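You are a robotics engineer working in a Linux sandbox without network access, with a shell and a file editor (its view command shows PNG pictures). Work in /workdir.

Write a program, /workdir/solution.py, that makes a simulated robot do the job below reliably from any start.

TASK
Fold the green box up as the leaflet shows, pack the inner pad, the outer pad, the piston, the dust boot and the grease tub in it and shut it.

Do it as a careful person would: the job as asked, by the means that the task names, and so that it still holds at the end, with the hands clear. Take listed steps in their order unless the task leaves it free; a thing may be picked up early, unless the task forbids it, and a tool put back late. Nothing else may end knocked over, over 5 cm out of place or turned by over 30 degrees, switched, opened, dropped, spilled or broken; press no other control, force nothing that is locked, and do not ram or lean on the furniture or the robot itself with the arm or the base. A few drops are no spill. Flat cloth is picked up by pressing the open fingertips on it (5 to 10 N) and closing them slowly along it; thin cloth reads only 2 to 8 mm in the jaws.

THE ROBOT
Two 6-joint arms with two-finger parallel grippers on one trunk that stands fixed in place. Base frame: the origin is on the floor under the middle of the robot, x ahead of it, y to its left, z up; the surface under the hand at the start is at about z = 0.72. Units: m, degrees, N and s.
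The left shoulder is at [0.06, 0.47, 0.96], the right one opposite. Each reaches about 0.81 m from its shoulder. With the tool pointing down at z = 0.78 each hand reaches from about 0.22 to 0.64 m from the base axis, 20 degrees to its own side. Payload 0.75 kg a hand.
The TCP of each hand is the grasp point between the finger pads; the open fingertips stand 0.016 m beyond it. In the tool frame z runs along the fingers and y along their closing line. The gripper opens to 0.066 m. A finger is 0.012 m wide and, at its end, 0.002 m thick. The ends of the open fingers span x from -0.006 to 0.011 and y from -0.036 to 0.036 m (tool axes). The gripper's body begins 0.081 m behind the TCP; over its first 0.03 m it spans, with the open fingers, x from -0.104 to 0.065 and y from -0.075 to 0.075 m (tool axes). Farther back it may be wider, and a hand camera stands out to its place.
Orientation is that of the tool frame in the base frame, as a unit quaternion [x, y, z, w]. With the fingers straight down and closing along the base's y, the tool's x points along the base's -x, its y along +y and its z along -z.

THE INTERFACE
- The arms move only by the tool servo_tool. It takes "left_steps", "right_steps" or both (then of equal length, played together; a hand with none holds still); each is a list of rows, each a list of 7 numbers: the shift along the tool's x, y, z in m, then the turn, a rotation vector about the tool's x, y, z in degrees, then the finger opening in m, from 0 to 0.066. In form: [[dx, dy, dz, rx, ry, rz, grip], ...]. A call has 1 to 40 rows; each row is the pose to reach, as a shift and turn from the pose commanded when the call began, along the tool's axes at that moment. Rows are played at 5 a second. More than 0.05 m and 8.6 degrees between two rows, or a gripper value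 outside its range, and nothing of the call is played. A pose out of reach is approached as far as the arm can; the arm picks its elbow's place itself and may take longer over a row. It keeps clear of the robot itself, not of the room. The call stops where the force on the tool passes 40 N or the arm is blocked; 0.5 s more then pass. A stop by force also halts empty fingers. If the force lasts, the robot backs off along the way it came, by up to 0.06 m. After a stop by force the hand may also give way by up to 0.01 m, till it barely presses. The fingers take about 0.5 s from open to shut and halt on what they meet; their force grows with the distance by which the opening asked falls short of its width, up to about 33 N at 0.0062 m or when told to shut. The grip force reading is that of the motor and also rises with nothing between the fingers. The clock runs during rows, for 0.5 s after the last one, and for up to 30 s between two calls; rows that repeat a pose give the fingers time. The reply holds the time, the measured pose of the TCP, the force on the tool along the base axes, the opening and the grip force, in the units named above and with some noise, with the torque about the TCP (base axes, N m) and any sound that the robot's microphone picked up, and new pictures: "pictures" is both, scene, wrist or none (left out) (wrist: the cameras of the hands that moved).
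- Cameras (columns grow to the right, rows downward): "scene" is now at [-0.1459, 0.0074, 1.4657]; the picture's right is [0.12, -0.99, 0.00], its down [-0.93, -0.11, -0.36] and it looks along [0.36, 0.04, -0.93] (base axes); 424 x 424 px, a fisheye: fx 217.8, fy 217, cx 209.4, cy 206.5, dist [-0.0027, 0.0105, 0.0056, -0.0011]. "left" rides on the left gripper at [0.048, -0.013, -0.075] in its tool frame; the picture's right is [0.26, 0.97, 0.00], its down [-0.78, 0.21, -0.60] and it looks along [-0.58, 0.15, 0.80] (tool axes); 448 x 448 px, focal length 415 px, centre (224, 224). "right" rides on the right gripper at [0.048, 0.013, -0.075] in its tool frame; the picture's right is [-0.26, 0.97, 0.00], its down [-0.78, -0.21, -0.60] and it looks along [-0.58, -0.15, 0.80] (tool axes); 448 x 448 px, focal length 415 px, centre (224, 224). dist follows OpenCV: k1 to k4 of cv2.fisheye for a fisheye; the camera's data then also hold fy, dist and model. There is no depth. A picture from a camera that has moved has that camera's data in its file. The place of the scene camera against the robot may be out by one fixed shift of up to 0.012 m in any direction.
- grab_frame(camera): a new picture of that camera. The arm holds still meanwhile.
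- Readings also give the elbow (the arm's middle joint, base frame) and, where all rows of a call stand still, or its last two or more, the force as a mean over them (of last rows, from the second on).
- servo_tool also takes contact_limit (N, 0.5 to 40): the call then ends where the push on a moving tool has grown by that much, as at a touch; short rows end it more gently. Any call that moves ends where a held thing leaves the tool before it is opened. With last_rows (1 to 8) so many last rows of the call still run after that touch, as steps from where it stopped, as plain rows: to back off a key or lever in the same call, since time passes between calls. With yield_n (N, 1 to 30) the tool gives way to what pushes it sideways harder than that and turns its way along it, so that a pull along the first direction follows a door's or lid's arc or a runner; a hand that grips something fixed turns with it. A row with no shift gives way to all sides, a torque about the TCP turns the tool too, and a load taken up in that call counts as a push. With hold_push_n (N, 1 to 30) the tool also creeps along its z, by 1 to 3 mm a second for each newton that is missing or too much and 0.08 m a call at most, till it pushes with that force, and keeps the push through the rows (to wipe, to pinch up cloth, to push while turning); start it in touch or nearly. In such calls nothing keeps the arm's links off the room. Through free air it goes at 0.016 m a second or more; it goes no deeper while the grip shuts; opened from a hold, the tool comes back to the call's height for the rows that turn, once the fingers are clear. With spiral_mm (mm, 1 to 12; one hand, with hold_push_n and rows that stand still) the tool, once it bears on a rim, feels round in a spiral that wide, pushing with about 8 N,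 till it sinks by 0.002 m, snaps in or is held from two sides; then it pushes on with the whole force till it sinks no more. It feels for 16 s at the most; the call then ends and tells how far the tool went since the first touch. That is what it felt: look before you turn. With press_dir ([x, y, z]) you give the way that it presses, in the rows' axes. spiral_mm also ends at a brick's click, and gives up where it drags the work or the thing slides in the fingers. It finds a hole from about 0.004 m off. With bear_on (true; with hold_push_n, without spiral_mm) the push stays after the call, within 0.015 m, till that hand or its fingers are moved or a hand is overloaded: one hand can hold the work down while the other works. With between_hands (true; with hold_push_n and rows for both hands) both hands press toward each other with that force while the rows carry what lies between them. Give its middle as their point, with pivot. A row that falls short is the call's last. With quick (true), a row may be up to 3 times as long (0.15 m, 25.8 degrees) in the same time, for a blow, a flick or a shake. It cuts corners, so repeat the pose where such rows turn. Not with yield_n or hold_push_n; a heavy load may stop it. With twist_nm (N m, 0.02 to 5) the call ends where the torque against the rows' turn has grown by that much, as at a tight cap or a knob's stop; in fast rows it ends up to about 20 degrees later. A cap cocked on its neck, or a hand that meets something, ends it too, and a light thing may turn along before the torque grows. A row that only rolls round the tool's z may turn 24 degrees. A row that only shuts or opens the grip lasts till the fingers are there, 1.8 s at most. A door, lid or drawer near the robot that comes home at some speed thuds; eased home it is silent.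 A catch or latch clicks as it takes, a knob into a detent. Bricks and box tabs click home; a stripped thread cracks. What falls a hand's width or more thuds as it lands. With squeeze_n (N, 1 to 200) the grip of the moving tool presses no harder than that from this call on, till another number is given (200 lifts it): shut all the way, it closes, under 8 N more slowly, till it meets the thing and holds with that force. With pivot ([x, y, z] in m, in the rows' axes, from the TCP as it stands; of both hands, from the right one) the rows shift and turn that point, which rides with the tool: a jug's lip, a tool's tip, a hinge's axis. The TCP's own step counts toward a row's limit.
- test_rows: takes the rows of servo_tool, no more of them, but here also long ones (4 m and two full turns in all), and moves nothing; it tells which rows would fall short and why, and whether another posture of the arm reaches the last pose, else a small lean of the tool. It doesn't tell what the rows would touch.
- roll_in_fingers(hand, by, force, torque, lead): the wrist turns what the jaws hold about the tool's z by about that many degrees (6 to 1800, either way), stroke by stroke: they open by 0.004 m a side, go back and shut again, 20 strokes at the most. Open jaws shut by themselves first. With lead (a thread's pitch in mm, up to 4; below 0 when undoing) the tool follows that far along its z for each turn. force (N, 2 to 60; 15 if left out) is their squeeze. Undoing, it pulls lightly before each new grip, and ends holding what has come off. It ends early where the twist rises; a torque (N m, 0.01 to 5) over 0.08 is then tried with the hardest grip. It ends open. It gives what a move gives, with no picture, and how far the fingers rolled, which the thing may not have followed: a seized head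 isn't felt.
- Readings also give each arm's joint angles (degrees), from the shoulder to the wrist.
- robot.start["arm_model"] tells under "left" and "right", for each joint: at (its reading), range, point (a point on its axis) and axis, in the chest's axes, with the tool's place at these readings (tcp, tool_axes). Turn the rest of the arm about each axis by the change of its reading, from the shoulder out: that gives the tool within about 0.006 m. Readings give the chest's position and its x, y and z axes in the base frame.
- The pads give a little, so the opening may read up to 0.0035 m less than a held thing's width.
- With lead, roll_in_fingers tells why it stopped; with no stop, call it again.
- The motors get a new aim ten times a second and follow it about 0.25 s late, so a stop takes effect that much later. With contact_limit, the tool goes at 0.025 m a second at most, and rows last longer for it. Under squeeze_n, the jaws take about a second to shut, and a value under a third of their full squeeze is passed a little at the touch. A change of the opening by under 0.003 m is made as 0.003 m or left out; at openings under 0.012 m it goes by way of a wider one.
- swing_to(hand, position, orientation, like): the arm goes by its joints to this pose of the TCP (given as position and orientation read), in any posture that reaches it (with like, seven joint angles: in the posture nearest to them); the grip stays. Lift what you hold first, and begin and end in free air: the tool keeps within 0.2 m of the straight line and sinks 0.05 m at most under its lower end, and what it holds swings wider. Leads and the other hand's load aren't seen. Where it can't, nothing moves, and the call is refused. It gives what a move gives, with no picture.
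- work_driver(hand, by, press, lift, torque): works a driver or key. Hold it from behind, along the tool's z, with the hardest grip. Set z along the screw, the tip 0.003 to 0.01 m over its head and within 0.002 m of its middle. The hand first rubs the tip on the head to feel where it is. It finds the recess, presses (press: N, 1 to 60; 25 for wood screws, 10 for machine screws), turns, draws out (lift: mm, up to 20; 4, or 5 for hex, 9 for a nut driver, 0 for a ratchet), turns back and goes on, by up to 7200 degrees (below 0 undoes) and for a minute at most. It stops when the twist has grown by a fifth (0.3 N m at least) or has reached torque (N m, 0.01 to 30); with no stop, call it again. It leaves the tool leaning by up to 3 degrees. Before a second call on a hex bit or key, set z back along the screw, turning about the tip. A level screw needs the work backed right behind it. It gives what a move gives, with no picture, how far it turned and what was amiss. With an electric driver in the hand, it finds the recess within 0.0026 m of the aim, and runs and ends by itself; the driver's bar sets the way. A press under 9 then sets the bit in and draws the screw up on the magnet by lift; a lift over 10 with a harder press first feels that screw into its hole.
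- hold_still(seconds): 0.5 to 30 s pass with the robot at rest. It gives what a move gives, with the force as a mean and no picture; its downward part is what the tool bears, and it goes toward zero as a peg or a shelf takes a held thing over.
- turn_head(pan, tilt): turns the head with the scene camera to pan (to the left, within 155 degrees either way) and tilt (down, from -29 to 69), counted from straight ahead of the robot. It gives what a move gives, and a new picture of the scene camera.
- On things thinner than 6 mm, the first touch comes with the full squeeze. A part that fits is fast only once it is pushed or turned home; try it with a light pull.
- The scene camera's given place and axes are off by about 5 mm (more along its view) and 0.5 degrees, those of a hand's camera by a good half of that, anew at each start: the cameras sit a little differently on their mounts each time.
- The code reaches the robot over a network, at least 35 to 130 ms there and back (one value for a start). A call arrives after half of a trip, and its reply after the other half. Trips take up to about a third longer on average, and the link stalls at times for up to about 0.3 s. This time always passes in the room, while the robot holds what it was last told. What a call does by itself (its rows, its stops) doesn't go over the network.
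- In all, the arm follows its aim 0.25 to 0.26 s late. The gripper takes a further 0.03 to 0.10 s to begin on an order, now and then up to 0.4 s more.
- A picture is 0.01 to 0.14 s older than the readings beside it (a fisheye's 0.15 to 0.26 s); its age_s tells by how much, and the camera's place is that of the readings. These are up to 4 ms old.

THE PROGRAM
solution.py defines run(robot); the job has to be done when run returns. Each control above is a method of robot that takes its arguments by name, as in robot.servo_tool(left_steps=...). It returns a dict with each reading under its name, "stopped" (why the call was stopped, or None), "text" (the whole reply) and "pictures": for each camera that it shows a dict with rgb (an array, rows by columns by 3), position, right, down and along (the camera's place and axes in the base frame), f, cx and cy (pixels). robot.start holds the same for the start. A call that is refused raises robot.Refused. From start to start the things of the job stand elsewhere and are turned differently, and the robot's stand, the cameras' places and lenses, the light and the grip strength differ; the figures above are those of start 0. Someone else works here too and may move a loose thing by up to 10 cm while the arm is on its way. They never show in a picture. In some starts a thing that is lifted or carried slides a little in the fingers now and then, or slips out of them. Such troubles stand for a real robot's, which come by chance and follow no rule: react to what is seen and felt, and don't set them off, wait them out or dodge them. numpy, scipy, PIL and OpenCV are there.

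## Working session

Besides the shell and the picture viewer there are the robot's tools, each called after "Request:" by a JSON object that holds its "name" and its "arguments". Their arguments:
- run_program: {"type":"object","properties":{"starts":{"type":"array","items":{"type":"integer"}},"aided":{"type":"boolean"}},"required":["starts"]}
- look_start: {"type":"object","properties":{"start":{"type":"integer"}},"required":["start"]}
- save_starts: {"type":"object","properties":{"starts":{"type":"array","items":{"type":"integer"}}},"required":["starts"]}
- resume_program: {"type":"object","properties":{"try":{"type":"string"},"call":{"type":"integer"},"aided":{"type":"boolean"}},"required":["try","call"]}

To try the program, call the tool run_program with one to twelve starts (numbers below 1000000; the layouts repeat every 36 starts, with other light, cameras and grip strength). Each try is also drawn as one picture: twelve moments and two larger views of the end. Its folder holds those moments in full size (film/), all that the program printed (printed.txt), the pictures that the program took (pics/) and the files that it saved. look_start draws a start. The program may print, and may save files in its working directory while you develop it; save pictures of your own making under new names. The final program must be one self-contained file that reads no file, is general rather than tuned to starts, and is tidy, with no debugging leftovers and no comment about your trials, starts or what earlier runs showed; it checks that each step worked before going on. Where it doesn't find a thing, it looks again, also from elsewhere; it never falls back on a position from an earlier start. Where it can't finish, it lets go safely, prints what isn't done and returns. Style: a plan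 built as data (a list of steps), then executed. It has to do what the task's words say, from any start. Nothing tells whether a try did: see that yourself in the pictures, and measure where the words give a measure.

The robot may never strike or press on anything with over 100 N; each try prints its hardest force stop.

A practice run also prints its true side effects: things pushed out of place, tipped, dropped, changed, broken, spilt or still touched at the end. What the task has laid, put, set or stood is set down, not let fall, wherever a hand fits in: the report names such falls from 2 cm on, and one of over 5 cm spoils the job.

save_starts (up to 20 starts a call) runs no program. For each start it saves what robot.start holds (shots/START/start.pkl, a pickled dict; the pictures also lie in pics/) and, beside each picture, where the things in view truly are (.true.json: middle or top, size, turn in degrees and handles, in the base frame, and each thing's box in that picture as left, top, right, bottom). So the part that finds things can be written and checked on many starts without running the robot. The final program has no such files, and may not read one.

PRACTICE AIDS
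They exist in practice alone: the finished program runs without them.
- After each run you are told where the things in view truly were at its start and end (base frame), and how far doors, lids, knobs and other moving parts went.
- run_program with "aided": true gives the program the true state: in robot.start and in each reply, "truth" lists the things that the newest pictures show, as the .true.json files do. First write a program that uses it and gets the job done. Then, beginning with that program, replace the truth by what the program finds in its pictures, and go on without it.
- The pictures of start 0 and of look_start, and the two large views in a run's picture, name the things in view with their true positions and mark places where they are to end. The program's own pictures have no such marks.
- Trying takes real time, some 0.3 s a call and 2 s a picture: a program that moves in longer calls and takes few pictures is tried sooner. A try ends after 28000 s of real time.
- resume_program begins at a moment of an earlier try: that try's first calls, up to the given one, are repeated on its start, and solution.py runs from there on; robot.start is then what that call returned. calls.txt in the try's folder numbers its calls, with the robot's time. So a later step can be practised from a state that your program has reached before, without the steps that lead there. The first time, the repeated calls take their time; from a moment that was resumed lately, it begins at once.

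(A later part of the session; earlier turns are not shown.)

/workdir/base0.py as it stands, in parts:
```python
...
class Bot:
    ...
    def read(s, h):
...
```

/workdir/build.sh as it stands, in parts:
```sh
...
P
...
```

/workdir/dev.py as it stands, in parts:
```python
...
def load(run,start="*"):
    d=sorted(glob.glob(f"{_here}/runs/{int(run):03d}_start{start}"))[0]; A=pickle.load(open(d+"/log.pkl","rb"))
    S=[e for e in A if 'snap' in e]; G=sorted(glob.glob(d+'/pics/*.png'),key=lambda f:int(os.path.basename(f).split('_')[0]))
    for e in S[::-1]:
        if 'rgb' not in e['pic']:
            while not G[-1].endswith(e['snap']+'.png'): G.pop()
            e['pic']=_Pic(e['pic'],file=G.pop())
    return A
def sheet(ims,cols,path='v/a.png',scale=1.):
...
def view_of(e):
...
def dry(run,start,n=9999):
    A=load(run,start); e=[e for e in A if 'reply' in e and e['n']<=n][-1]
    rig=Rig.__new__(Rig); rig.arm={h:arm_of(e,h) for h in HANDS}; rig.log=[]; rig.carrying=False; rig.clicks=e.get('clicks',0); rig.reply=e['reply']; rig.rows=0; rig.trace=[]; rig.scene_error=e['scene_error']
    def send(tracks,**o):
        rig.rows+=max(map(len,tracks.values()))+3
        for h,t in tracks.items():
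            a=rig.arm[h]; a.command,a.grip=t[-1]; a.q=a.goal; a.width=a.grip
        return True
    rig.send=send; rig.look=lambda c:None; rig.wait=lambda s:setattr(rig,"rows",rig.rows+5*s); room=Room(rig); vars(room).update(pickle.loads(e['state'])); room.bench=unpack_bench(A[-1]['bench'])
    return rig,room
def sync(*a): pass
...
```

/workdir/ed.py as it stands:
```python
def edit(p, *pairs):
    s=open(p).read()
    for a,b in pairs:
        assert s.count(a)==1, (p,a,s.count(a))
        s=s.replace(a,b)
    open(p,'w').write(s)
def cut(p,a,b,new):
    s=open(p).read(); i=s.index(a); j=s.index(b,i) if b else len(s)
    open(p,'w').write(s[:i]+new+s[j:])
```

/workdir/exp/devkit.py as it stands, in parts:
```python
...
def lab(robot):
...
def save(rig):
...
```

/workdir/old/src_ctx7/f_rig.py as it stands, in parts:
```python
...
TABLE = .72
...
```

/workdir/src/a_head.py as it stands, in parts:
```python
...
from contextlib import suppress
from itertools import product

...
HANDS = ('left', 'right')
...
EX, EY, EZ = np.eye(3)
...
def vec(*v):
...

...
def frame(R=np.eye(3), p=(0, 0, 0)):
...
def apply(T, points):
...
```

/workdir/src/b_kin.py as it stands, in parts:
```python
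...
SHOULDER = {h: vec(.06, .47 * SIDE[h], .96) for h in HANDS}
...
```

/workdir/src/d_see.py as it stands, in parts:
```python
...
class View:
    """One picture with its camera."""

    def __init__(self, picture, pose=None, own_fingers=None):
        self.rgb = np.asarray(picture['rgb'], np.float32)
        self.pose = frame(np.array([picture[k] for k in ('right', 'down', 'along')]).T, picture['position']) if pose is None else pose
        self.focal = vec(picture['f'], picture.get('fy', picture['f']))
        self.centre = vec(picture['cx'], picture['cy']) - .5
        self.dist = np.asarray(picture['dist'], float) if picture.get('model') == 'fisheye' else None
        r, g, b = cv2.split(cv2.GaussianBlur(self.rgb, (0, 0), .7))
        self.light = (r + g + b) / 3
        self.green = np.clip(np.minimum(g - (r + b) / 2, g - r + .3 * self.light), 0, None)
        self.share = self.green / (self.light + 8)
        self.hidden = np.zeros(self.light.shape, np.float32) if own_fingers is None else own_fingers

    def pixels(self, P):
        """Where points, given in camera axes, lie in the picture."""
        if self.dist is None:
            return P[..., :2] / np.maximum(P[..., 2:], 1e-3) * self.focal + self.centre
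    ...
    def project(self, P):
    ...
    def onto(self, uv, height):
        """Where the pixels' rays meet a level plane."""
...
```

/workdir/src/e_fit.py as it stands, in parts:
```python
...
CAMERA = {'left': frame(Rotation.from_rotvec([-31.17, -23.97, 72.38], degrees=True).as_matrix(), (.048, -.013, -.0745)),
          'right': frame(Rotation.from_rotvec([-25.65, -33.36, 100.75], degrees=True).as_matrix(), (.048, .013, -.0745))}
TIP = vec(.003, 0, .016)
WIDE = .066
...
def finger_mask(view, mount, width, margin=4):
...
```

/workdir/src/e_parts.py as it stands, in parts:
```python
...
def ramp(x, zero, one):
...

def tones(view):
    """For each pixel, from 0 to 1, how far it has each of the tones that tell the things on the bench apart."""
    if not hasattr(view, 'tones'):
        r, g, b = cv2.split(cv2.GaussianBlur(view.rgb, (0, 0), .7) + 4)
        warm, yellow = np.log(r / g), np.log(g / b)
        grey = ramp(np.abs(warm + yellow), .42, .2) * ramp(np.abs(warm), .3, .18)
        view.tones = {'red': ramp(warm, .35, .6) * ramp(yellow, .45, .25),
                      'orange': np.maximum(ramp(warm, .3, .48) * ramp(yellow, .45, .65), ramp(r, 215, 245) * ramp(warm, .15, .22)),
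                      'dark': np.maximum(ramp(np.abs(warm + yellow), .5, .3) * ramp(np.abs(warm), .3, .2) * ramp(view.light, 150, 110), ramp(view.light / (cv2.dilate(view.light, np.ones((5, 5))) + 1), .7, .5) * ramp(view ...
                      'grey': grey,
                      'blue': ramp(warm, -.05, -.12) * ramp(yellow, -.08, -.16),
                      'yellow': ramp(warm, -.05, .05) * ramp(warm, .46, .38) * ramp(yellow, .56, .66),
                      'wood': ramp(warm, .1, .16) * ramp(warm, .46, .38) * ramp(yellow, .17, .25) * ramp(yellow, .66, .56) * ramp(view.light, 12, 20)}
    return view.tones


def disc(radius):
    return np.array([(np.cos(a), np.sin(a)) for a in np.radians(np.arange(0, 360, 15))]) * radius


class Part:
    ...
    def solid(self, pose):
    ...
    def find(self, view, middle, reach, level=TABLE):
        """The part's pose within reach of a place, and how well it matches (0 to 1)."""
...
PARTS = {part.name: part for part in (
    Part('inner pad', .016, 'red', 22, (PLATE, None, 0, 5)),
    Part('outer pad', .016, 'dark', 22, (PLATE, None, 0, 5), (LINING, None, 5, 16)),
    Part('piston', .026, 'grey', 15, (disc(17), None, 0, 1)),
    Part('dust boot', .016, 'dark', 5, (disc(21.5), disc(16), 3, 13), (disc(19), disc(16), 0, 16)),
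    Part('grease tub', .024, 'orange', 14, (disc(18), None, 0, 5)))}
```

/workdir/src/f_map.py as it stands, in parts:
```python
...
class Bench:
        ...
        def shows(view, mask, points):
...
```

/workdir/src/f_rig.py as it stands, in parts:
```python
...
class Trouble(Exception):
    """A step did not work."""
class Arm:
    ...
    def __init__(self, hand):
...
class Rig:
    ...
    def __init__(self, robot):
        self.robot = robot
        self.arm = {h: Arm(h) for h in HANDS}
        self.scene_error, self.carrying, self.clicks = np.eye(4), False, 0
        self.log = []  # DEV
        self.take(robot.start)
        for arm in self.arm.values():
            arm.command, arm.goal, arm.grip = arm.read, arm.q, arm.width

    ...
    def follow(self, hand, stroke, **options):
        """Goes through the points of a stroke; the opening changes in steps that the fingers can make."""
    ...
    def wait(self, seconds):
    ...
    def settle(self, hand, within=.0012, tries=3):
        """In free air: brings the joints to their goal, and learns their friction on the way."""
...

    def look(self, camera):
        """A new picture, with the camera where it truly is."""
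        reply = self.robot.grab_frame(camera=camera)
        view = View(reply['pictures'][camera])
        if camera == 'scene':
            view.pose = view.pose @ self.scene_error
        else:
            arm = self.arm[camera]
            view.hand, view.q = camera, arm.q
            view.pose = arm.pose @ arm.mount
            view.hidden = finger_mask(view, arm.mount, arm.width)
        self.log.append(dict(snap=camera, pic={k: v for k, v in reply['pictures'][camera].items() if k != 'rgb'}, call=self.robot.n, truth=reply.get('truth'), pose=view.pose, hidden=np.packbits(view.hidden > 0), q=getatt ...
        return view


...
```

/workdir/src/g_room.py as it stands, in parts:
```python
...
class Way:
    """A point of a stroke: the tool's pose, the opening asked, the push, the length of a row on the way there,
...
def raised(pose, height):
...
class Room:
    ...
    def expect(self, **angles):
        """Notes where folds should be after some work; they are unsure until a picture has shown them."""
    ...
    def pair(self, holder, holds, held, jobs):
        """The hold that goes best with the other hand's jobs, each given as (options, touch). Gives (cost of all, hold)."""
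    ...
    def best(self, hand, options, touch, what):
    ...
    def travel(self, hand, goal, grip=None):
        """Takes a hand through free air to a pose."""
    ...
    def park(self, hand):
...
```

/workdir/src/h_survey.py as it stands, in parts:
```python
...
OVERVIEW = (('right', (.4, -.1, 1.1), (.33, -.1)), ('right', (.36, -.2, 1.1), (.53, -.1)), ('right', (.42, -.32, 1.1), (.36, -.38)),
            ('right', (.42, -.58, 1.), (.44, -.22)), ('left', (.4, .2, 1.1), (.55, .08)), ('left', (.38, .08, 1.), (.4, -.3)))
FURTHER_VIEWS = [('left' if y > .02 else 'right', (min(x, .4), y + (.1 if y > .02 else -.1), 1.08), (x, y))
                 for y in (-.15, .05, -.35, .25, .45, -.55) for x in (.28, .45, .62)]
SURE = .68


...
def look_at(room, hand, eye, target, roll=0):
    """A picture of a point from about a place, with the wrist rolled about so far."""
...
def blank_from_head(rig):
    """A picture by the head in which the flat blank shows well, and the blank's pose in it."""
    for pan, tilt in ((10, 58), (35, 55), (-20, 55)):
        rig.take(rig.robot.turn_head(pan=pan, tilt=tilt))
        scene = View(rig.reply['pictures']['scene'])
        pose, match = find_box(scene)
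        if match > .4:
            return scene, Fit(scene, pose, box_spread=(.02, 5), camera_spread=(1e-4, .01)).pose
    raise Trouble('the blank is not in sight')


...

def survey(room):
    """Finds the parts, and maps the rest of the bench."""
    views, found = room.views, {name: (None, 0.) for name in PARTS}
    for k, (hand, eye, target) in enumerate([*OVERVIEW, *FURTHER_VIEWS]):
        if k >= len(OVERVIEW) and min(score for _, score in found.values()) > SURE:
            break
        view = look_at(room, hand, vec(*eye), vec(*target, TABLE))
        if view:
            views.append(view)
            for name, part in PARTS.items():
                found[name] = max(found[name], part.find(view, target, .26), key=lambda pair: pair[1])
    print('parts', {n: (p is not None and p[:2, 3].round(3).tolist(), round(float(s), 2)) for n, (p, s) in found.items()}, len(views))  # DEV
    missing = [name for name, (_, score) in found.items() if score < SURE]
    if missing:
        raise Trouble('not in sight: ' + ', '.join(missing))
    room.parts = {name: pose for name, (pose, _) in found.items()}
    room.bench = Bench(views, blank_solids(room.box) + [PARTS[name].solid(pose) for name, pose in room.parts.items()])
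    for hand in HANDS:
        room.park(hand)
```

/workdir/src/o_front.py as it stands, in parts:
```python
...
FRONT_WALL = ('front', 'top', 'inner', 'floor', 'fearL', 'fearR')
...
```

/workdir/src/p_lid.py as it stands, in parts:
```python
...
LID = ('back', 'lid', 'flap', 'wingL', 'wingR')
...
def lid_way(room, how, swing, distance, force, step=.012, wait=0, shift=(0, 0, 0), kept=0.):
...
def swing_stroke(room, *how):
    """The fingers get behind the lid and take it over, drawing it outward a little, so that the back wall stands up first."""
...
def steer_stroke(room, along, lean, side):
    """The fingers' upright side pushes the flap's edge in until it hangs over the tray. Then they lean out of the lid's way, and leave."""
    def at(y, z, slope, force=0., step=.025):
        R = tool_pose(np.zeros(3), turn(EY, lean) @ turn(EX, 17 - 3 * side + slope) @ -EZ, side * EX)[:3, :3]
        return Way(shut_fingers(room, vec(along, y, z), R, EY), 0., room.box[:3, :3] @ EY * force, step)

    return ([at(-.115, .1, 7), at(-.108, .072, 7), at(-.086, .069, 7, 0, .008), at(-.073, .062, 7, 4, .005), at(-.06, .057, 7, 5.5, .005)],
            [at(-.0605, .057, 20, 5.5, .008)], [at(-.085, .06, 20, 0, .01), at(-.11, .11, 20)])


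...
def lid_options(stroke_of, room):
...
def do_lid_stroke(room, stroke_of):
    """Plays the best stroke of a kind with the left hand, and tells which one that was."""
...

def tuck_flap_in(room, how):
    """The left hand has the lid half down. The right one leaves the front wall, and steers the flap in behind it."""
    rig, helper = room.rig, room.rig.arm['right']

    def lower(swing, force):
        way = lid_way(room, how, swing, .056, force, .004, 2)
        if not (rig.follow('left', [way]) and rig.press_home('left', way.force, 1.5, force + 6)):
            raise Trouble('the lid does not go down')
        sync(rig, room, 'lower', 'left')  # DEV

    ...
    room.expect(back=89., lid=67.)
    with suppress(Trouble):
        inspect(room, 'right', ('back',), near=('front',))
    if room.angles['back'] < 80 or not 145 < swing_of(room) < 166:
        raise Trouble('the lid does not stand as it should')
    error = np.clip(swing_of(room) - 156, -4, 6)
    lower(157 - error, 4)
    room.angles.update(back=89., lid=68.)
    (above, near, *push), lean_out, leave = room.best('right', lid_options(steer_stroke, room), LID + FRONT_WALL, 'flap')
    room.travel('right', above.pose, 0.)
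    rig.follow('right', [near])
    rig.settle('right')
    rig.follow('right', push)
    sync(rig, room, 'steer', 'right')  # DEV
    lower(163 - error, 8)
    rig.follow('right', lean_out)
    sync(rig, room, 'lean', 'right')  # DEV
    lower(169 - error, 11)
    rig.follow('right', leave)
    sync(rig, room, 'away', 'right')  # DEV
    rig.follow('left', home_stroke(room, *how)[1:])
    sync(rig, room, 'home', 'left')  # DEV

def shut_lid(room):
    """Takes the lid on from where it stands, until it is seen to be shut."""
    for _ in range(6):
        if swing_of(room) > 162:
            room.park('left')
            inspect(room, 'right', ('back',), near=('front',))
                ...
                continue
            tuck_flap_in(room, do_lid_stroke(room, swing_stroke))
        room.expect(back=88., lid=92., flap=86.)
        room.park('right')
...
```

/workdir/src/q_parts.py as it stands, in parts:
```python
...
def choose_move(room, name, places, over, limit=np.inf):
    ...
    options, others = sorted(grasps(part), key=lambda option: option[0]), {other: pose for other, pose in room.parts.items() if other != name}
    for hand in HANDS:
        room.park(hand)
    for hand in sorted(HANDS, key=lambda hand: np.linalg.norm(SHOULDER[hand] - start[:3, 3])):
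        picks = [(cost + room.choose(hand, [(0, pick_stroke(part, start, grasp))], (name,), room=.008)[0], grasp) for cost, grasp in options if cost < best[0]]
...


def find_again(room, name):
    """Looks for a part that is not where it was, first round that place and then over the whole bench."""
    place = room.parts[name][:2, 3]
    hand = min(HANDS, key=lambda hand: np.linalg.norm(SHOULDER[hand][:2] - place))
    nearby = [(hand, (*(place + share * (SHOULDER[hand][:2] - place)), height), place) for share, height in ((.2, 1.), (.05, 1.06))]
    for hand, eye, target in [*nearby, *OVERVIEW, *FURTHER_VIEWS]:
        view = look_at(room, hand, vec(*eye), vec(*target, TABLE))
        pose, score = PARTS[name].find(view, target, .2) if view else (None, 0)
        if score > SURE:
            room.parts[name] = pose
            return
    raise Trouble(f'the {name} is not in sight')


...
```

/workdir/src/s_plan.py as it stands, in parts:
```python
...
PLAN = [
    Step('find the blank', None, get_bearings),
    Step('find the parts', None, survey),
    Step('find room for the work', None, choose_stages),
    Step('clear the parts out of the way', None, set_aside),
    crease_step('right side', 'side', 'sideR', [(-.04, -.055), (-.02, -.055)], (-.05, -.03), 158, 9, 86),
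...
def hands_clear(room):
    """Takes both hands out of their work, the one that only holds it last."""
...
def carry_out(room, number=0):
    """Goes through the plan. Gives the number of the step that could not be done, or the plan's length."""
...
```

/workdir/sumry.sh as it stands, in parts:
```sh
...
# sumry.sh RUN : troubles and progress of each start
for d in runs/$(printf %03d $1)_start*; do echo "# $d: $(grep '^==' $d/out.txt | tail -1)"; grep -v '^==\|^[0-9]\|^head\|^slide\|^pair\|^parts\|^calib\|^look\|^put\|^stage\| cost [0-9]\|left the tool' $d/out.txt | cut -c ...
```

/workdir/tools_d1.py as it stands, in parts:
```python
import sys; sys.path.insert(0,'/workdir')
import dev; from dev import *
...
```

```bash
cd /workdir; python3 - <<'P'
from ed import *
edit('src/a_head.py',("from itertools import product","from functools import lru_cache\nfrom itertools import product"))
edit('src/d_see.py',
("""    def __init__(self, picture, pose=None, own_fingers=None):
        self.rgb = np.asarray(picture['rgb'], np.float32)
""","""    def __init__(self, picture, pose=None):
        self.rgb, self.tint = np.array(picture['rgb'], np.uint8), np.zeros(2)
"""),
("""        r, g, b = cv2.split(cv2.GaussianBlur(self.rgb, (0, 0), .7))
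""","""        r, g, b = self.channels()
"""),
("""        self.hidden = np.zeros(self.light.shape, np.float32) if own_fingers is None else own_fingers
""","""        self.hidden = np.zeros(self.light.shape, np.float32)

    def channels(self):
        return cv2.split(cv2.GaussianBlur(self.rgb.astype(np.float32), (0, 0), .7))
"""))
cut('src/e_parts.py','def tones(view):','def disc(radius):','''def hues(view):
    """For each pixel, how far red outweighs green and green outweighs blue, apart from the camera's tint."""
    r, g, b = (channel + 4 for channel in view.channels())
    return np.log(r / g) - float(view.tint[0]), np.log(g / b) - float(view.tint[1])


def tint_of(view, wood=vec(.25, .41)):
    """How far the hues of the bench in front of the robot are off those of its wood; None if little of it shows."""
    rows, columns = np.indices(view.light.shape)[:, ::4, ::4]
    x, y, _ = np.moveaxis(view.onto(np.stack([columns, rows], -1), TABLE), -1, 0)
    off = np.stack(hues(view), -1)[::4, ::4] - wood
    bare = (np.abs(off) < (.22, .26)).all(-1) & (view.light[::4, ::4] > 50) & (np.abs(x - .45) < .2) & (np.abs(y) < .4)
    return np.median(off[bare], 0) if bare.sum() > 200 else None


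@lru_cache(2)
def tones(view):
    """For each pixel, from 0 to 1, how far it has each of the tones that tell the things on the bench apart."""
    (warm, yellow), light = hues(view), view.light
    tinge, relief = np.abs(warm + yellow), light / (cv2.dilate(light, np.ones((5, 5))) + 1)
    return {'red': ramp(warm, .35, .6) * ramp(yellow, .45, .25),
            'orange': np.maximum(ramp(warm, .3, .48) * ramp(yellow, .45, .65), ramp(view.channels()[0], 211, 241) * ramp(warm, .15, .22)),
            'dark': np.maximum(ramp(tinge, .5, .3) * ramp(np.abs(warm), .3, .2) * ramp(light, 150, 110),
                               ramp(relief, .7, .5) * ramp(light, 80, 50)),
            'grey': ramp(tinge, .42, .2) * ramp(np.abs(warm), .3, .18),
            'blue': ramp(warm, -.05, -.12) * ramp(yellow, -.08, -.16),
            'yellow': ramp(warm, -.05, .05) * ramp(warm, .46, .38) * ramp(yellow, .56, .66),
            'wood': ramp(warm, .1, .16) * ramp(warm, .46, .38) * ramp(yellow, .17, .25) * ramp(yellow, .66, .56) * ramp(light, 12, 20)}


''')
edit('src/f_rig.py',
("""        self.scene_error, self.carrying, self.clicks = np.eye(4), False, 0
""","""        self.scene_error, self.carrying, self.clicks = np.eye(4), False, 0
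        self.tints = {camera: [] for camera in (*HANDS, 'scene')}
"""),
("""    def look(self, camera):
        \"\"\"A new picture, with the camera where it truly is.\"\"\"
        reply = self.robot.grab_frame(camera=camera)
        view = View(reply['pictures'][camera])
""","""    def view(self, reply, camera):
        \"\"\"A camera's picture in a reply, with the tint that this camera has shown so far.\"\"\"
        view, tints = View(reply['pictures'][camera]), self.tints[camera]
        if (tint := tint_of(view)) is not None:
            tints.append(tint)
        view.tint = np.median(tints or [view.tint], 0)
        return view

    def look(self, camera):
        \"\"\"A new picture, with the camera where it truly is.\"\"\"
        reply = self.robot.grab_frame(camera=camera)
        view = self.view(reply, camera)
"""))
edit('src/h_survey.py',
("scene = View(rig.reply['pictures']['scene'])","scene = rig.view(rig.reply, 'scene')"),
("SURE = .68\n","SURE, LIKELY = .68, .55\n"),
("views, found = room.views, {name","views, found = list(room.views), {name"),
("found.items() if score < SURE]","found.items() if score < LIKELY]"),
("""    for hand in HANDS:
        room.park(hand)
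""" if False else """[PARTS[name].solid(pose) for name, pose in room.parts.items()])
""","""[PARTS[name].solid(pose) for name, pose in room.parts.items()])
    room.views = []
"""))
edit('src/q_parts.py',
("""    for hand, eye, target in [*nearby, *OVERVIEW, *FURTHER_VIEWS]:
        view = look_at(room, hand, vec(*eye), vec(*target, TABLE))
        pose, score = PARTS[name].find(view, target, .2) if view else (None, 0)
        if score > SURE:
            room.parts[name] = pose
            return
    raise Trouble(f'the {name} is not in sight')
""","""    pose, score = None, 0.
    for hand, eye, target in [*nearby, *OVERVIEW, *FURTHER_VIEWS]:
        view = look_at(room, hand, vec(*eye), vec(*target, TABLE)) if score < SURE else None
        if view:
            pose, score = max((pose, score), PARTS[name].find(view, target, .2), key=lambda pair: pair[1])
    if score < LIKELY:
        raise Trouble(f'the {name} is not in sight')
    room.parts[name] = pose
"""))
P
grep -n "own_fingers\|View(.*,.*,.*)" src/*.py dev.py | cut -c1-120 | head; cat runs/075_start91/pics/031_right.json | cut -c1-400
cat > /tmp/c2.py <<'P'
import sys; sys.path.insert(0,'/workdir'); from dev import *
for a in sys.argv[1:]:
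    d='/workdir/runs/%03d_start%s'%tuple(map(int,a.split(':')))
    line=[l for l in open(d+'/out.txt') if l.startswith('parts')][0]; found=eval(line[6:line.rindex('}')+1]); nv=int(line.split()[-1])
    G=sorted(glob.glob(d+'/pics/*.png'),key=lambda f:int(os.path.basename(f).split('_')[0])); G=[g for g in G if 'scene' not in g and '000_' not in g][:min(nv-1,16)]
    T={'left':[],'right':[]}; S={n:np.zeros((2,2)) for n in PARTS}
    for k,g in enumerate(G):
        cam='left' if 'left' in g else 'right'; p=json.load(open(g[:-4]+'.json')); p['rgb']=cv2.imread(g)[...,::-1]
        v=View(p); t=tint_of(v)
        if t is not None: T[cam].append(t)
        if k<6: continue
        for j,tint in enumerate((np.zeros(2),np.median(T[cam] or [(0,0)],0))):
            v=View(p); v.tint=tint; v.hidden=finger_mask(v,CAMERA[cam],WIDE,14); c=v.onto(v.centre,TABLE)[:2]
            for n,part in PARTS.items():
                pose,s=part.find(v,c,.26)
                if pose is not None:
                    wrong=int(np.linalg.norm(pose[:2,3]-found[n][0])>.035); S[n][j,wrong]=max(S[n][j,wrong],s)
    print(a.ljust(7),np.median(T['right'],0).round(2),' | '.join('%s %.2f>%.2f (%.2f>%.2f)'%(n[:5],s[0,0],s[1,0],s[0,1],s[1,1]) for n,s in S.items()),flush=True)
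P
(OMP_NUM_THREADS=1 python3 /tmp/c2.py 75:91 75:90 75:94 75:81 72:8 72:2 72:13 75:95 & OMP_NUM_THREADS=1 python3 /tmp/c2.py 72:12 72:15 72:4 74:71 75:77 75:93 74:69 74:43; wait)
```

```text
{"position": [0.399, -0.0959, 1.1031], "right": [0.5026, 0.8639, -0.0327], "down": [0.8498, -0.5007, -0.1647], "along": [-0.1587, 0.055, -0.9858], "f": 415.1, "cx": 224.0, "cy": 224.0, "age_s": 0.021}
72:12   [-0.06 -0.05] inner 0.83>0.83 (0.16>0.19) | outer 0.63>0.78 (0.64>0.62) | pisto 0.75>0.76 (0.67>0.70) | dust  0.92>0.95 (0.61>0.62) | greas 0.89>0.84 (0.32>0.32)
75:91   [-0.13 -0.16] inner 0.90>0.88 (0.74>0.72) | outer 0.60>0.65 (0.58>0.82) | pisto 0.87>0.97 (0.41>0.85) | dust  0.59>0.89 (0.41>0.86) | greas 0.96>0.96 (0.51>0.72)
72:15   [-0.03 -0.08] inner 0.86>0.81 (0.42>0.31) | outer 0.83>0.87 (0.51>0.48) | pisto 0.97>0.95 (0.71>0.48) | dust  0.66>0.89 (0.44>0.44) | greas 0.83>0.91 (0.22>0.26)
75:90   [0.1  0.04] inner 0.72>0.78 (0.39>0.46) | outer 0.87>0.90 (0.44>0.47) | pisto 0.98>0.96 (0.59>0.65) | dust  0.86>0.92 (0.71>0.71) | greas 0.89>0.91 (0.66>0.56)
72:4    [-0.02 -0.05] inner 0.90>0.90 (0.53>0.54) | outer 0.63>0.72 (0.40>0.42) | pisto 0.87>0.93 (0.56>0.55) | dust  0.72>0.86 (0.51>0.56) | greas 0.94>0.93 (0.49>0.46)
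75:94   [-0.01  0.03] inner 0.88>0.87 (0.00>0.00) | outer 0.82>0.84 (0.40>0.39) | pisto 0.69>0.74 (0.53>0.46) | dust  0.96>0.96 (0.21>0.21) | greas 0.96>0.97 (0.00>0.00)
74:71   [-0.   -0.03] inner 0.91>0.91 (0.30>0.20) | outer 0.85>0.83 (0.35>0.35) | pisto 0.74>0.72 (0.44>0.44) | dust  0.93>0.92 (0.25>0.26) | greas 0.86>0.85 (0.27>0.27)
75:81   [-0.07 -0.09] inner 0.93>0.90 (0.32>0.31) | outer 0.77>0.85 (0.38>0.48) | pisto 0.86>0.86 (0.56>0.50) | dust  0.77>0.84 (0.45>0.46) | greas 0.90>0.91 (0.20>0.29)
75:77   [-0.03 -0.08] inner 0.79>0.81 (0.40>0.39) | outer 0.74>0.75 (0.50>0.51) | pisto 0.92>0.95 (0.54>0.53) | dust  0.78>0.86 (0.56>0.56) | greas 0.85>0.83 (0.39>0.35)
72:8    [-0.06 -0.08] inner 0.86>0.89 (0.45>0.40) | outer 0.79>0.90 (0.44>0.40) | pisto 0.95>0.82 (0.59>0.59) | dust  0.90>0.91 (0.59>0.58) | greas 0.87>0.91 (0.34>0.39)
72:2    [-0.01  0.01] inner 0.94>0.94 (0.24>0.25) | outer 0.79>0.79 (0.60>0.39) | pisto 0.69>0.68 (0.48>0.53) | dust  0.94>0.94 (0.31>0.32) | greas 0.87>0.87 (0.13>0.15)
75:93   [ 0.01 -0.01] inner 0.93>0.92 (0.00>0.00) | outer 0.84>0.83 (0.38>0.38) | pisto 0.98>0.97 (0.64>0.63) | dust  0.00>0.00 (0.41>0.41) | greas 0.83>0.85 (0.29>0.29)
74:69   [0.04 0.05] inner 0.83>0.78 (0.23>0.29) | outer 0.83>0.85 (0.48>0.49) | pisto 0.95>0.93 (0.46>0.46) | dust  0.97>0.89 (0.47>0.46) | greas 0.80>0.76 (0.28>0.27)
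72:13   [0.02 0.  ] inner 0.70>0.70 (0.74>0.75) | outer 0.87>0.88 (0.51>0.51) | pisto 0.82>0.88 (0.72>0.73) | dust  0.85>0.80 (0.58>0.57) | greas 0.89>0.89 (0.73>0.72)
74:43   [-0.01 -0.02] inner 0.41>0.39 (0.52>0.52) | outer 0.59>0.63 (0.40>0.41) | pisto 0.96>0.94 (0.67>0.68) | dust  0.94>0.95 (0.38>0.40) | greas 0.88>0.89 (0.19>0.20)
75:95   [ 0.02 -0.02] inner 0.92>0.93 (0.00>0.00) | outer 0.77>0.77 (0.34>0.34) | pisto 0.80>0.82 (0.35>0.35) | dust  0.89>0.89 (0.51>0.51) | greas 0.89>0.89 (0.30>0.30)
```

```bash
cd /workdir; sed -i 's/SURE, LIKELY = .68, .55/SURE, LIKELY = .68, .6/' src/h_survey.py
cat > /tmp/c3.py <<'P'
import sys; sys.path.insert(0,'/workdir'); from dev import *
for a in sys.argv[1:]:
    run,start=map(int,a.split(':')); d='/workdir/runs/%03d_start%s'%(run,start)
    line=[l for l in open(d+'/out.txt') if l.startswith('parts')][0]; found=eval(line[6:line.rindex('}')+1]); nv=int(line.split()[-1])
    L=load(run,start); E=[e for e in L if 'snap' in e and e['snap']!='scene'][:nv-1]; del L
    T={'left':[],'right':[]}; S={n:np.zeros(2) for n in PARTS}; W={}
    for k,e in enumerate(E):
        v=view_of(e); t=tint_of(v)
        if t is not None: T[v.hand].append(t)
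        if k<6: continue
        v.tint=np.median(T[v.hand] or [(0,0)],0); c=v.onto(v.centre,TABLE)[:2]
        for n,part in PARTS.items():
            pose,s=part.find(v,c,.26)
            if pose is not None:
                wrong=int(np.linalg.norm(pose[:2,3]-found[n][0])>.03)
                if s>S[n][wrong]: S[n][wrong]=s; W[n,wrong]=pose[:2,3].round(2)
    print(a.ljust(7),' | '.join('%s %.2f>%.2f (%.2f%s)'%(n[:2],found[n][1],s[0],s[1],' %s'%W[n,1] if s[1]>.6 else '') for n,s in S.items()),flush=True)
P
(OMP_NUM_THREADS=1 python3 /tmp/c3.py 75:90 75:94 75:95 75:77 75:93 75:103 72:8 72:2 72:13 72:1 72:11 72:31 & OMP_NUM_THREADS=1 python3 /tmp/c3.py 72:12 72:15 72:4 74:71 74:69 74:43 74:38 74:39 74:60 74:64 74:66 74:68; wait)
```

```text
72:12   in 0.89>0.90 (0.19) | ou 0.75>0.84 (0.41) | pi 0.76>0.69 (0.55) | du 0.91>0.96 (0.25) | gr 0.90>0.87 (0.31)
75:90   in 0.74>0.80 (0.33) | ou 0.87>0.88 (0.34) | pi 0.98>0.98 (0.49) | du 0.87>0.92 (0.41) | gr 0.90>0.91 (0.28)
72:15   in 0.88>0.81 (0.31) | ou 0.84>0.84 (0.48) | pi 0.96>0.95 (0.44) | du 0.75>0.90 (0.33) | gr 0.97>0.96 (0.24)
75:94   in 0.89>0.89 (0.00) | ou 0.85>0.87 (0.38) | pi 0.68>0.74 (0.54) | du 0.97>0.97 (0.19) | gr 0.97>0.98 (0.00)
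72:4    in 0.92>0.91 (0.33) | ou 0.77>0.82 (0.49) | pi 0.93>0.98 (0.56) | du 0.75>0.91 (0.20) | gr 0.97>0.97 (0.28)
75:95   in 0.87>0.90 (0.23) | ou 0.78>0.79 (0.31) | pi 0.80>0.82 (0.36) | du 0.90>0.90 (0.44) | gr 0.92>0.92 (0.25)
74:71   in 0.90>0.90 (0.19) | ou 0.90>0.89 (0.29) | pi 0.75>0.73 (0.54) | du 0.93>0.93 (0.31) | gr 0.91>0.91 (0.31)
75:77   in 0.89>0.88 (0.39) | ou 0.84>0.84 (0.48) | pi 0.88>0.83 (0.48) | du 0.79>0.92 (0.22) | gr 0.81>0.81 (0.32)
74:69   in 0.89>0.93 (0.30) | ou 0.86>0.86 (0.48) | pi 0.96>0.99 (0.46) | du 0.98>0.92 (0.20) | gr 0.95>0.98 (0.31)
74:43   in 0.88>0.88 (0.28) | ou 0.76>0.82 (0.50) | pi 0.95>0.96 (0.57) | du 0.96>0.96 (0.44) | gr 0.91>0.90 (0.34)
75:93   in 0.93>0.94 (0.25) | ou 0.86>0.86 (0.45) | pi 0.98>0.98 (0.70 [ 0.55 -0.17]) | du 0.89>0.89 (0.42) | gr 0.82>0.85 (0.29)
74:38   in 0.88>0.89 (0.09) | ou 0.88>0.88 (0.38) | pi 0.76>0.78 (0.40) | du 0.92>0.93 (0.20) | gr 0.91>0.91 (0.23)
75:103  in 0.89>0.90 (0.22) | ou 0.88>0.88 (0.41) | pi 0.97>0.98 (0.47) | du 0.90>0.88 (0.37) | gr 0.83>0.83 (0.12)
74:39   in 0.93>0.91 (0.00) | ou 0.95>0.94 (0.36) | pi 0.96>0.98 (0.55) | du 0.92>0.93 (0.28) | gr 0.84>0.82 (0.21)
72:8    in 0.94>0.94 (0.30) | ou 0.72>0.88 (0.48) | pi 0.95>0.85 (0.56) | du 0.93>0.94 (0.22) | gr 0.88>0.91 (0.24)
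74:60   in 0.93>0.94 (0.32) | ou 0.97>0.97 (0.47) | pi 0.98>0.97 (0.50) | du 0.88>0.88 (0.40) | gr 0.89>0.89 (0.20)
72:2    in 0.93>0.92 (0.00) | ou 0.83>0.84 (0.39) | pi 0.69>0.69 (0.40) | du 0.95>0.96 (0.34) | gr 0.90>0.90 (0.15)
74:64   in 0.89>0.89 (0.29) | ou 0.90>0.92 (0.39) | pi 0.92>0.93 (0.56) | du 0.80>0.81 (0.24) | gr 0.94>0.93 (0.29)
72:13   in 0.70>0.68 (0.31) | ou 0.92>0.90 (0.45) | pi 0.97>0.95 (0.58) | du 0.89>0.88 (0.26) | gr 0.91>0.90 (0.33)
74:66   in 0.91>0.92 (0.32) | ou 0.93>0.92 (0.49) | pi 0.98>0.99 (0.48) | du 0.95>0.95 (0.23) | gr 0.91>0.91 (0.26)
72:1    in 0.90>0.90 (0.13) | ou 0.89>0.93 (0.41) | pi 0.77>0.62 (0.57) | du 0.80>0.86 (0.33) | gr 0.92>0.90 (0.18)
74:68   in 0.91>0.90 (0.32) | ou 0.82>0.87 (0.50) | pi 0.91>0.94 (0.38) | du 0.88>0.90 (0.42) | gr 0.94>0.92 (0.21)
72:11   in 0.80>0.81 (0.00) | ou 0.82>0.93 (0.10) | pi 0.92>0.89 (0.54) | du 0.81>0.93 (0.23) | gr 0.82>0.81 (0.22)
72:31   in 0.89>0.89 (0.00) | ou 0.87>0.85 (0.43) | pi 0.97>0.96 (0.48) | du 0.88>0.90 (0.47) | gr 0.84>0.86 (0.00)
```

```bash
cd /workdir; for n in piston "outer pad" "inner pad" "dust boot" "grease tub"; do echo -n "$n: "; for d in runs/07[2345]_start*; do grep -h "^look $n" $d/out.txt 2>/dev/null | head -1 | grep -o " [01]\.[0-9]*" | head -1; done | sort -n | tr -d '\n' | cut -c1-170; echo; done; for r in 072_start1 072_start2 075_start94 074_start71 072_start12 074_start38; do grep -h "^look piston\|^put piston" runs/$r/out.txt | cut -c1-18 | tr '\n' ' '; echo $r; done
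```

```text
piston:  0.52 0.52 0.53 0.6 0.76 0.82 0.85 0.85 0.86 0.88 0.91 0.93 0.94 0.94 0.95 0.95 0.96 0.96 0.98 0.98 0.98 0.98 0.98 0.99 0.99 0.99 0.99 0.99 1.0 1.0 1.0 1.0 1.0 1.0 1.0 1.

outer pad:  0.82 0.82 0.83 0.84 0.84 0.85 0.85 0.86 0.86 0.87 0.87 0.88 0.88 0.9 0.9 0.9 0.9 0.91 0.91 0.91 0.93 0.94 0.95 0.95 0.95 0.96 0.96 0.96 0.96 0.97 0.97 0.97 0.97 0.98 0.9

inner pad:  0.0 0.74 0.75 0.81 0.81 0.81 0.86 0.87 0.89 0.89 0.91 0.91 0.91 0.92 0.92 0.92 0.92 0.92 0.93 0.93 0.94 0.94 0.94 0.94 0.95 0.95 0.95 0.95 0.96 0.96 0.96 0.96 0.96 0.96 

dust boot:  0.45 0.53 0.62 0.63 0.7 0.76 0.77 0.79 0.79 0.79 0.79 0.82 0.82 0.82 0.83 0.84 0.85 0.86 0.87 0.87 0.87 0.88 0.89 0.89 0.9 0.92 0.92 0.92 0.93 0.94 0.94 0.95 0.96 0.96 0

grease tub:  0.0 0.0 0.31 0.46 0.63 0.71 0.76 0.78 0.82 0.83 0.85 0.85 0.86 0.89 0.89 0.91 0.92 0.93 0.94 0.94 0.94 0.94 0.94 0.94 0.96 0.97 0.98 0.98 0.98 0.98 0.99 0.99 0.99 1.0 1.

look piston 0.96 [ put piston 0.68 (a look piston 0.99 [ put piston 1.0 (ar 072_start1
072_start2
look piston 0.6 [1 put piston 1.0 (ar 075_start94
look piston 0.76 [ put piston 1.0 (ar 074_start71
look piston 0.96 [ put piston 1.0 (ar 072_start12
look piston 0.85 [ put piston 0.92 (a 074_start38
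```

```bash
cd /workdir; grep -H "^look piston 0\.[0-7]\|^look grease tub 0\.[0-6]\|^look dust boot 0\.[0-6]\|^look inner pad 0\.0" runs/07[2345]_start*/out.txt | cut -c6-70 | tr '\n' ';'; cat > /tmp/c4.py <<'P'
import sys; sys.path.insert(0,'/workdir'); from dev import *
ims=[]
for run,start in ((72,1),(72,2),(75,94),(74,71),(72,12),(75,93)):
    d='/workdir/runs/%03d_start%s'%(run,start)
    line=[l for l in open(d+'/out.txt') if l.startswith('parts')][0]; found=eval(line[6:line.rindex('}')+1]); nv=int(line.split()[-1])
    L=load(run,start); E=[e for e in L if 'snap' in e and e['snap']!='scene'][:nv-1]; del L
    T={'left':[],'right':[]}; best=(0,None)
    at=found['piston'][0] if start!=93 else (.55,-.17)
    for k,e in enumerate(E):
        v=view_of(e); t=tint_of(v)
        if t is not None: T[v.hand].append(t)
        if k<6: continue
        v.tint=np.median(T[v.hand] or [(0,0)],0)
        pose,s=PARTS['piston'].find(v,at,.025)
        if s>best[0]: best=(s,v,pose)
    s,v,pose=best; u=v.project(pose[:3,3]+EZ*.02).astype(int); 
    crop=lambda im:cv2.resize(np.pad(im,((45,45),(45,45),(0,0)))[u[1]:u[1]+90,u[0]:u[0]+90],(216,216),interpolation=cv2.INTER_CUBIC)
    ims.append((crop(v.rgb),crop(np.repeat((tones(v)['grey']*255).astype(np.uint8)[...,None],3,2)))); print(run,start,round(s,2))
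sheet([i[0] for i in ims]+[i[1] for i in ims],6)
P
python3 /tmp/c4.py
```

```text
072_start11/out.txt:look grease tub 0.63 [-6. -3.];072_start12/out.txt:look dust boot 0.63 [0.  0.4];072_start21/out.txt:look dust boot 0.45 [ 2.6 -1. ];072_start21/out.txt:look dust boot 0.44 [ 2.  -0.6];072_start21/out.txt:look dust boot 0.42 [ 1.6 -0.6];072_start21/out.txt:look dust boot 0.49 [ 1.4 -0.4];072_start21/out.txt:look dust boot 0.42 [ 1.8 -1.4];072_start21/out.txt:look dust boot 0.47 [ 2.  -0.4];072_start31/out.txt:look piston 0.52 [ 1.4 -1.6];072_start31/out.txt:look grease tub 0.0 False;072_start4/out.txt:look grease tub 0.0 False;073_start29/out.txt:look dust boot 0.53 [-1.4  0. ];074_start43/out.txt:look grease tub 0.31 [-1.  0.];074_start60/out.txt:look inner pad 0.0 False;074_start71/out.txt:look piston 0.76 [-0.4 -2.4];075_start103/out.txt:look piston 0.52 [-0.4 -2.4];075_start103/out.txt:look piston 0.73 [ 0.  -2.4];075_start77/out.txt:look grease tub 0.46 [-1.4 -1. ];075_start90/out.txt:look piston 0.53 [ 0.  -0.4];075_start90/out.txt:look dust boot 0.62 [2.4 2. ];075_start90/out.txt:look piston 0.0 False;075_start90/out.txt:look piston 0.41 [ 8.  -8.6];075_start93/out.txt:look piston 0.66 [-1.  -1.6];075_start94/out.txt:look piston 0.6 [1.4 1.6];72 1 0.64
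72 2 0.69
75 94 0.74
74 71 0.73
72 12 0.74
75 93 0.71
```

View /workdir/v/a.png

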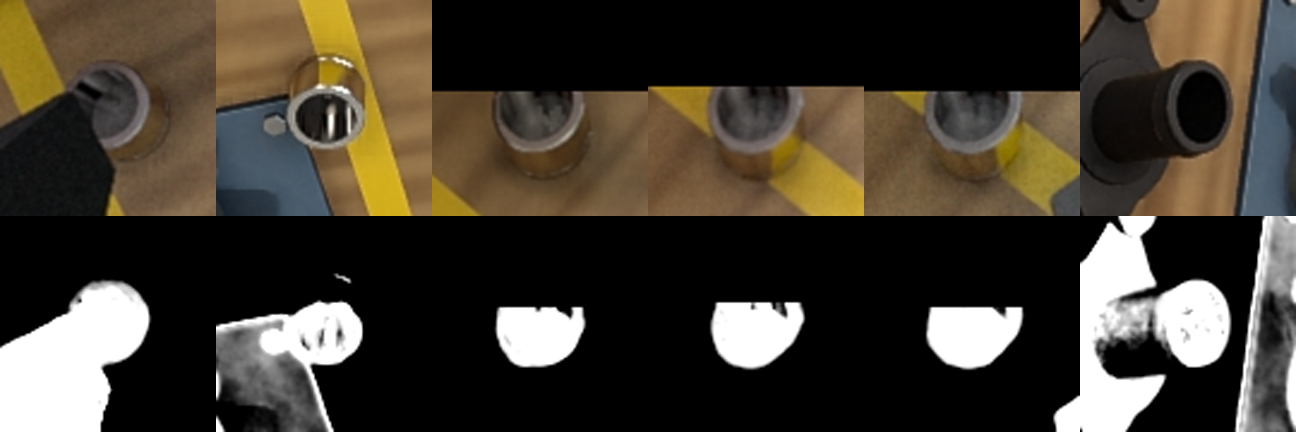

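```bash
cd /workdir; python3 - <<'P'
from ed import *
edit('src/h_survey.py',
("SURE, LIKELY = .68, .6\n","CLEAR, SURE, LIKELY = .78, .68, .6\n"),
('''def survey(room):
''','''def view_over(place, share, height):
    """A view of a place by the nearer hand, from a share of the way to its shoulder."""
    hand = min(HANDS, key=lambda hand: np.linalg.norm(SHOULDER[hand][:2] - place))
    return hand, (*(place + share * (SHOULDER[hand][:2] - place)), height), place


def survey_views(found):
    """The overview; then, while a part is in doubt, a view over its likeliest place, or else a further one."""
    yield from OVERVIEW
    looked = []
    for further in FURTHER_VIEWS:
        for pose, score in map(found.get, PARTS):
            if .5 < score < CLEAR and all(np.linalg.norm(pose[:2, 3] - place) > .03 for place in looked):
                looked.append(pose[:2, 3])
                yield view_over(pose[:2, 3], .25, 1.08)
        if all(score > CLEAR for _, score in found.values()):
            return
        yield further


def survey(room):
'''),
("""    for k, (hand, eye, target) in enumerate([*OVERVIEW, *FURTHER_VIEWS]):
        if k >= len(OVERVIEW) and min(score for _, score in found.values()) > SURE:
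            break
""","""    for hand, eye, target in survey_views(found):
"""))
edit('src/q_parts.py',
("""    place = room.parts[name][:2, 3]
    hand = min(HANDS, key=lambda hand: np.linalg.norm(SHOULDER[hand][:2] - place))
    nearby = [(hand, (*(place + share * (SHOULDER[hand][:2] - place)), height), place) for share, height in ((.2, 1.), (.05, 1.06))]
    pose, score = None, 0.
    for hand, eye, target in [*nearby, *OVERVIEW, *FURTHER_VIEWS]:
""","""    place, pose, score = room.parts[name][:2, 3], None, 0.
    for hand, eye, target in [view_over(place, .2, 1.), view_over(place, .05, 1.06), *OVERVIEW, *FURTHER_VIEWS]:
"""))
edit('src/p_lid.py',
("""    return ([at(-.115, .1, 7), at(-.108, .072, 7), at(-.086, .069, 7, 0, .008), at(-.073, .062, 7, 4, .005), at(-.06, .057, 7, 5.5, .005)],
            [at(-.0605, .057, 20, 5.5, .008)], [at(-.085, .06, 20, 0, .01), at(-.11, .11, 20)])""",
"""    return ([at(-.115, .1, 7), at(-.108, .072, 7)], [at(-.086, .069, 7, 0, .008), at(-.073, .064, 7, 4, .005), at(-.06, .06, 7, 5.5, .005)],
            [at(-.061, .06, 20, 5.5, .008)], [at(-.085, .063, 20, 0, .01), at(-.11, .11, 20)])"""),
('''def tuck_flap_in(room, how):
''','''def push_flap_in(room):
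    """Steers the flap in over the tray, from higher up if the fingers meet the front wall. Gives the rest of that stroke."""
    rig, arm = room.rig, room.rig.arm['right']
    (above, near), *stroke = room.best('right', lid_options(steer_stroke, room), LID + FRONT_WALL, 'flap')
    room.travel('right', above.pose, 0.)
    rig.follow('right', [near])
    rig.settle('right')
    for height in (0, .003, .006):
        push, *rest = [[Way(raised(way.pose, height), 0., way.force, way.step) for way in ways] for ways in stroke]
        if not rig.follow('right', push):
            break
        sync(rig, room, 'steer', 'right')  # DEV
        if np.dot(apply(arm.aim, TIP) - apply(arm.pose, TIP), room.box[:3, 1]) < .003:
            return rest
    raise Trouble('the flap does not go in')


def let_lid_rise(room, how):
    """Gives the lid back to its spring: the left hand eases off, the right one draws out, and the left one leaves behind the lid."""
    rig, out = room.rig, frame(p=room.box[:3, :3] @ (0, -.04, .03))
    rig.follow('left', [lid_way(room, how, 150, .056, 2, .004)])
    with suppress(Trouble):
        rig.follow('right', [Way(out @ rig.arm['right'].aim, rig.arm['right'].grip, step=.012)])
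    room.expect(back=50., lid=40., flap=60.)
    rig.follow('left', [Way(way.pose, 0., step=way.step) for way in swing_stroke(room, *how)[::-1]])
    sync(rig, room, 'risen', 'left')  # DEV


def tuck_flap_in(room, how):
'''),
("""    (above, near, *push), lean_out, leave = room.best('right', lid_options(steer_stroke, room), LID + FRONT_WALL, 'flap')
    room.travel('right', above.pose, 0.)
    rig.follow('right', [near])
    rig.settle('right')
    rig.follow('right', push)
    sync(rig, room, 'steer', 'right')  # DEV
""","""    lean_out, leave = push_flap_in(room)
"""),
("""            tuck_flap_in(room, do_lid_stroke(room, swing_stroke))
""","""            how = do_lid_stroke(room, swing_stroke)
            try:
                tuck_flap_in(room, how)
            except Trouble:
                let_lid_rise(room, how)
                raise
"""))
edit('dev.py',("rig.log=[];","rig.log=[]; rig.tints={c:[] for c in (*HANDS,'scene')};"))
P
cat > exp/lidfail.py <<'P'
def run(robot):
    import contextlib, traceback
    real, count = push_flap_in, [0]
    def spoilt(room):
        count[0] += 1
        rest = real(room)
        if count[0] == 1:
            raise Trouble('test of the recovery')
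        return rest
    globals()['push_flap_in'] = spoilt
    with open('out.txt', 'w', buffering=1) as out, contextlib.redirect_stdout(out):
        rig, room = lab(robot)
        try:
            if carry_out(room, getattr(room, 'step', 0)) < len(PLAN): print('GAVE UP')
            hands_clear(room); rig.look('scene'); rig.wait(.5); sync(rig, room, 'END')
        except Exception as e:
            traceback.print_exc(file=out)
        save(rig)
    print(open('out.txt').read())
P
./build.sh exp/lidfail.py 75:103:816; nohup sh -c 'while true; do echo "$(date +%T) $(free -m | awk "/Mem/{print \$3}") $(ps -eo rss,pcpu,cmd --sort=-rss | grep -v "grep\|RSS" | head -12 | awk "\$1>60000{printf \"%d/%d \", \$1/1024,\$2}")"; sleep 20; done' > /tmp/mem.txt 2>&1 &
sleep 1
```

```text
try 075_start103 call 816
```

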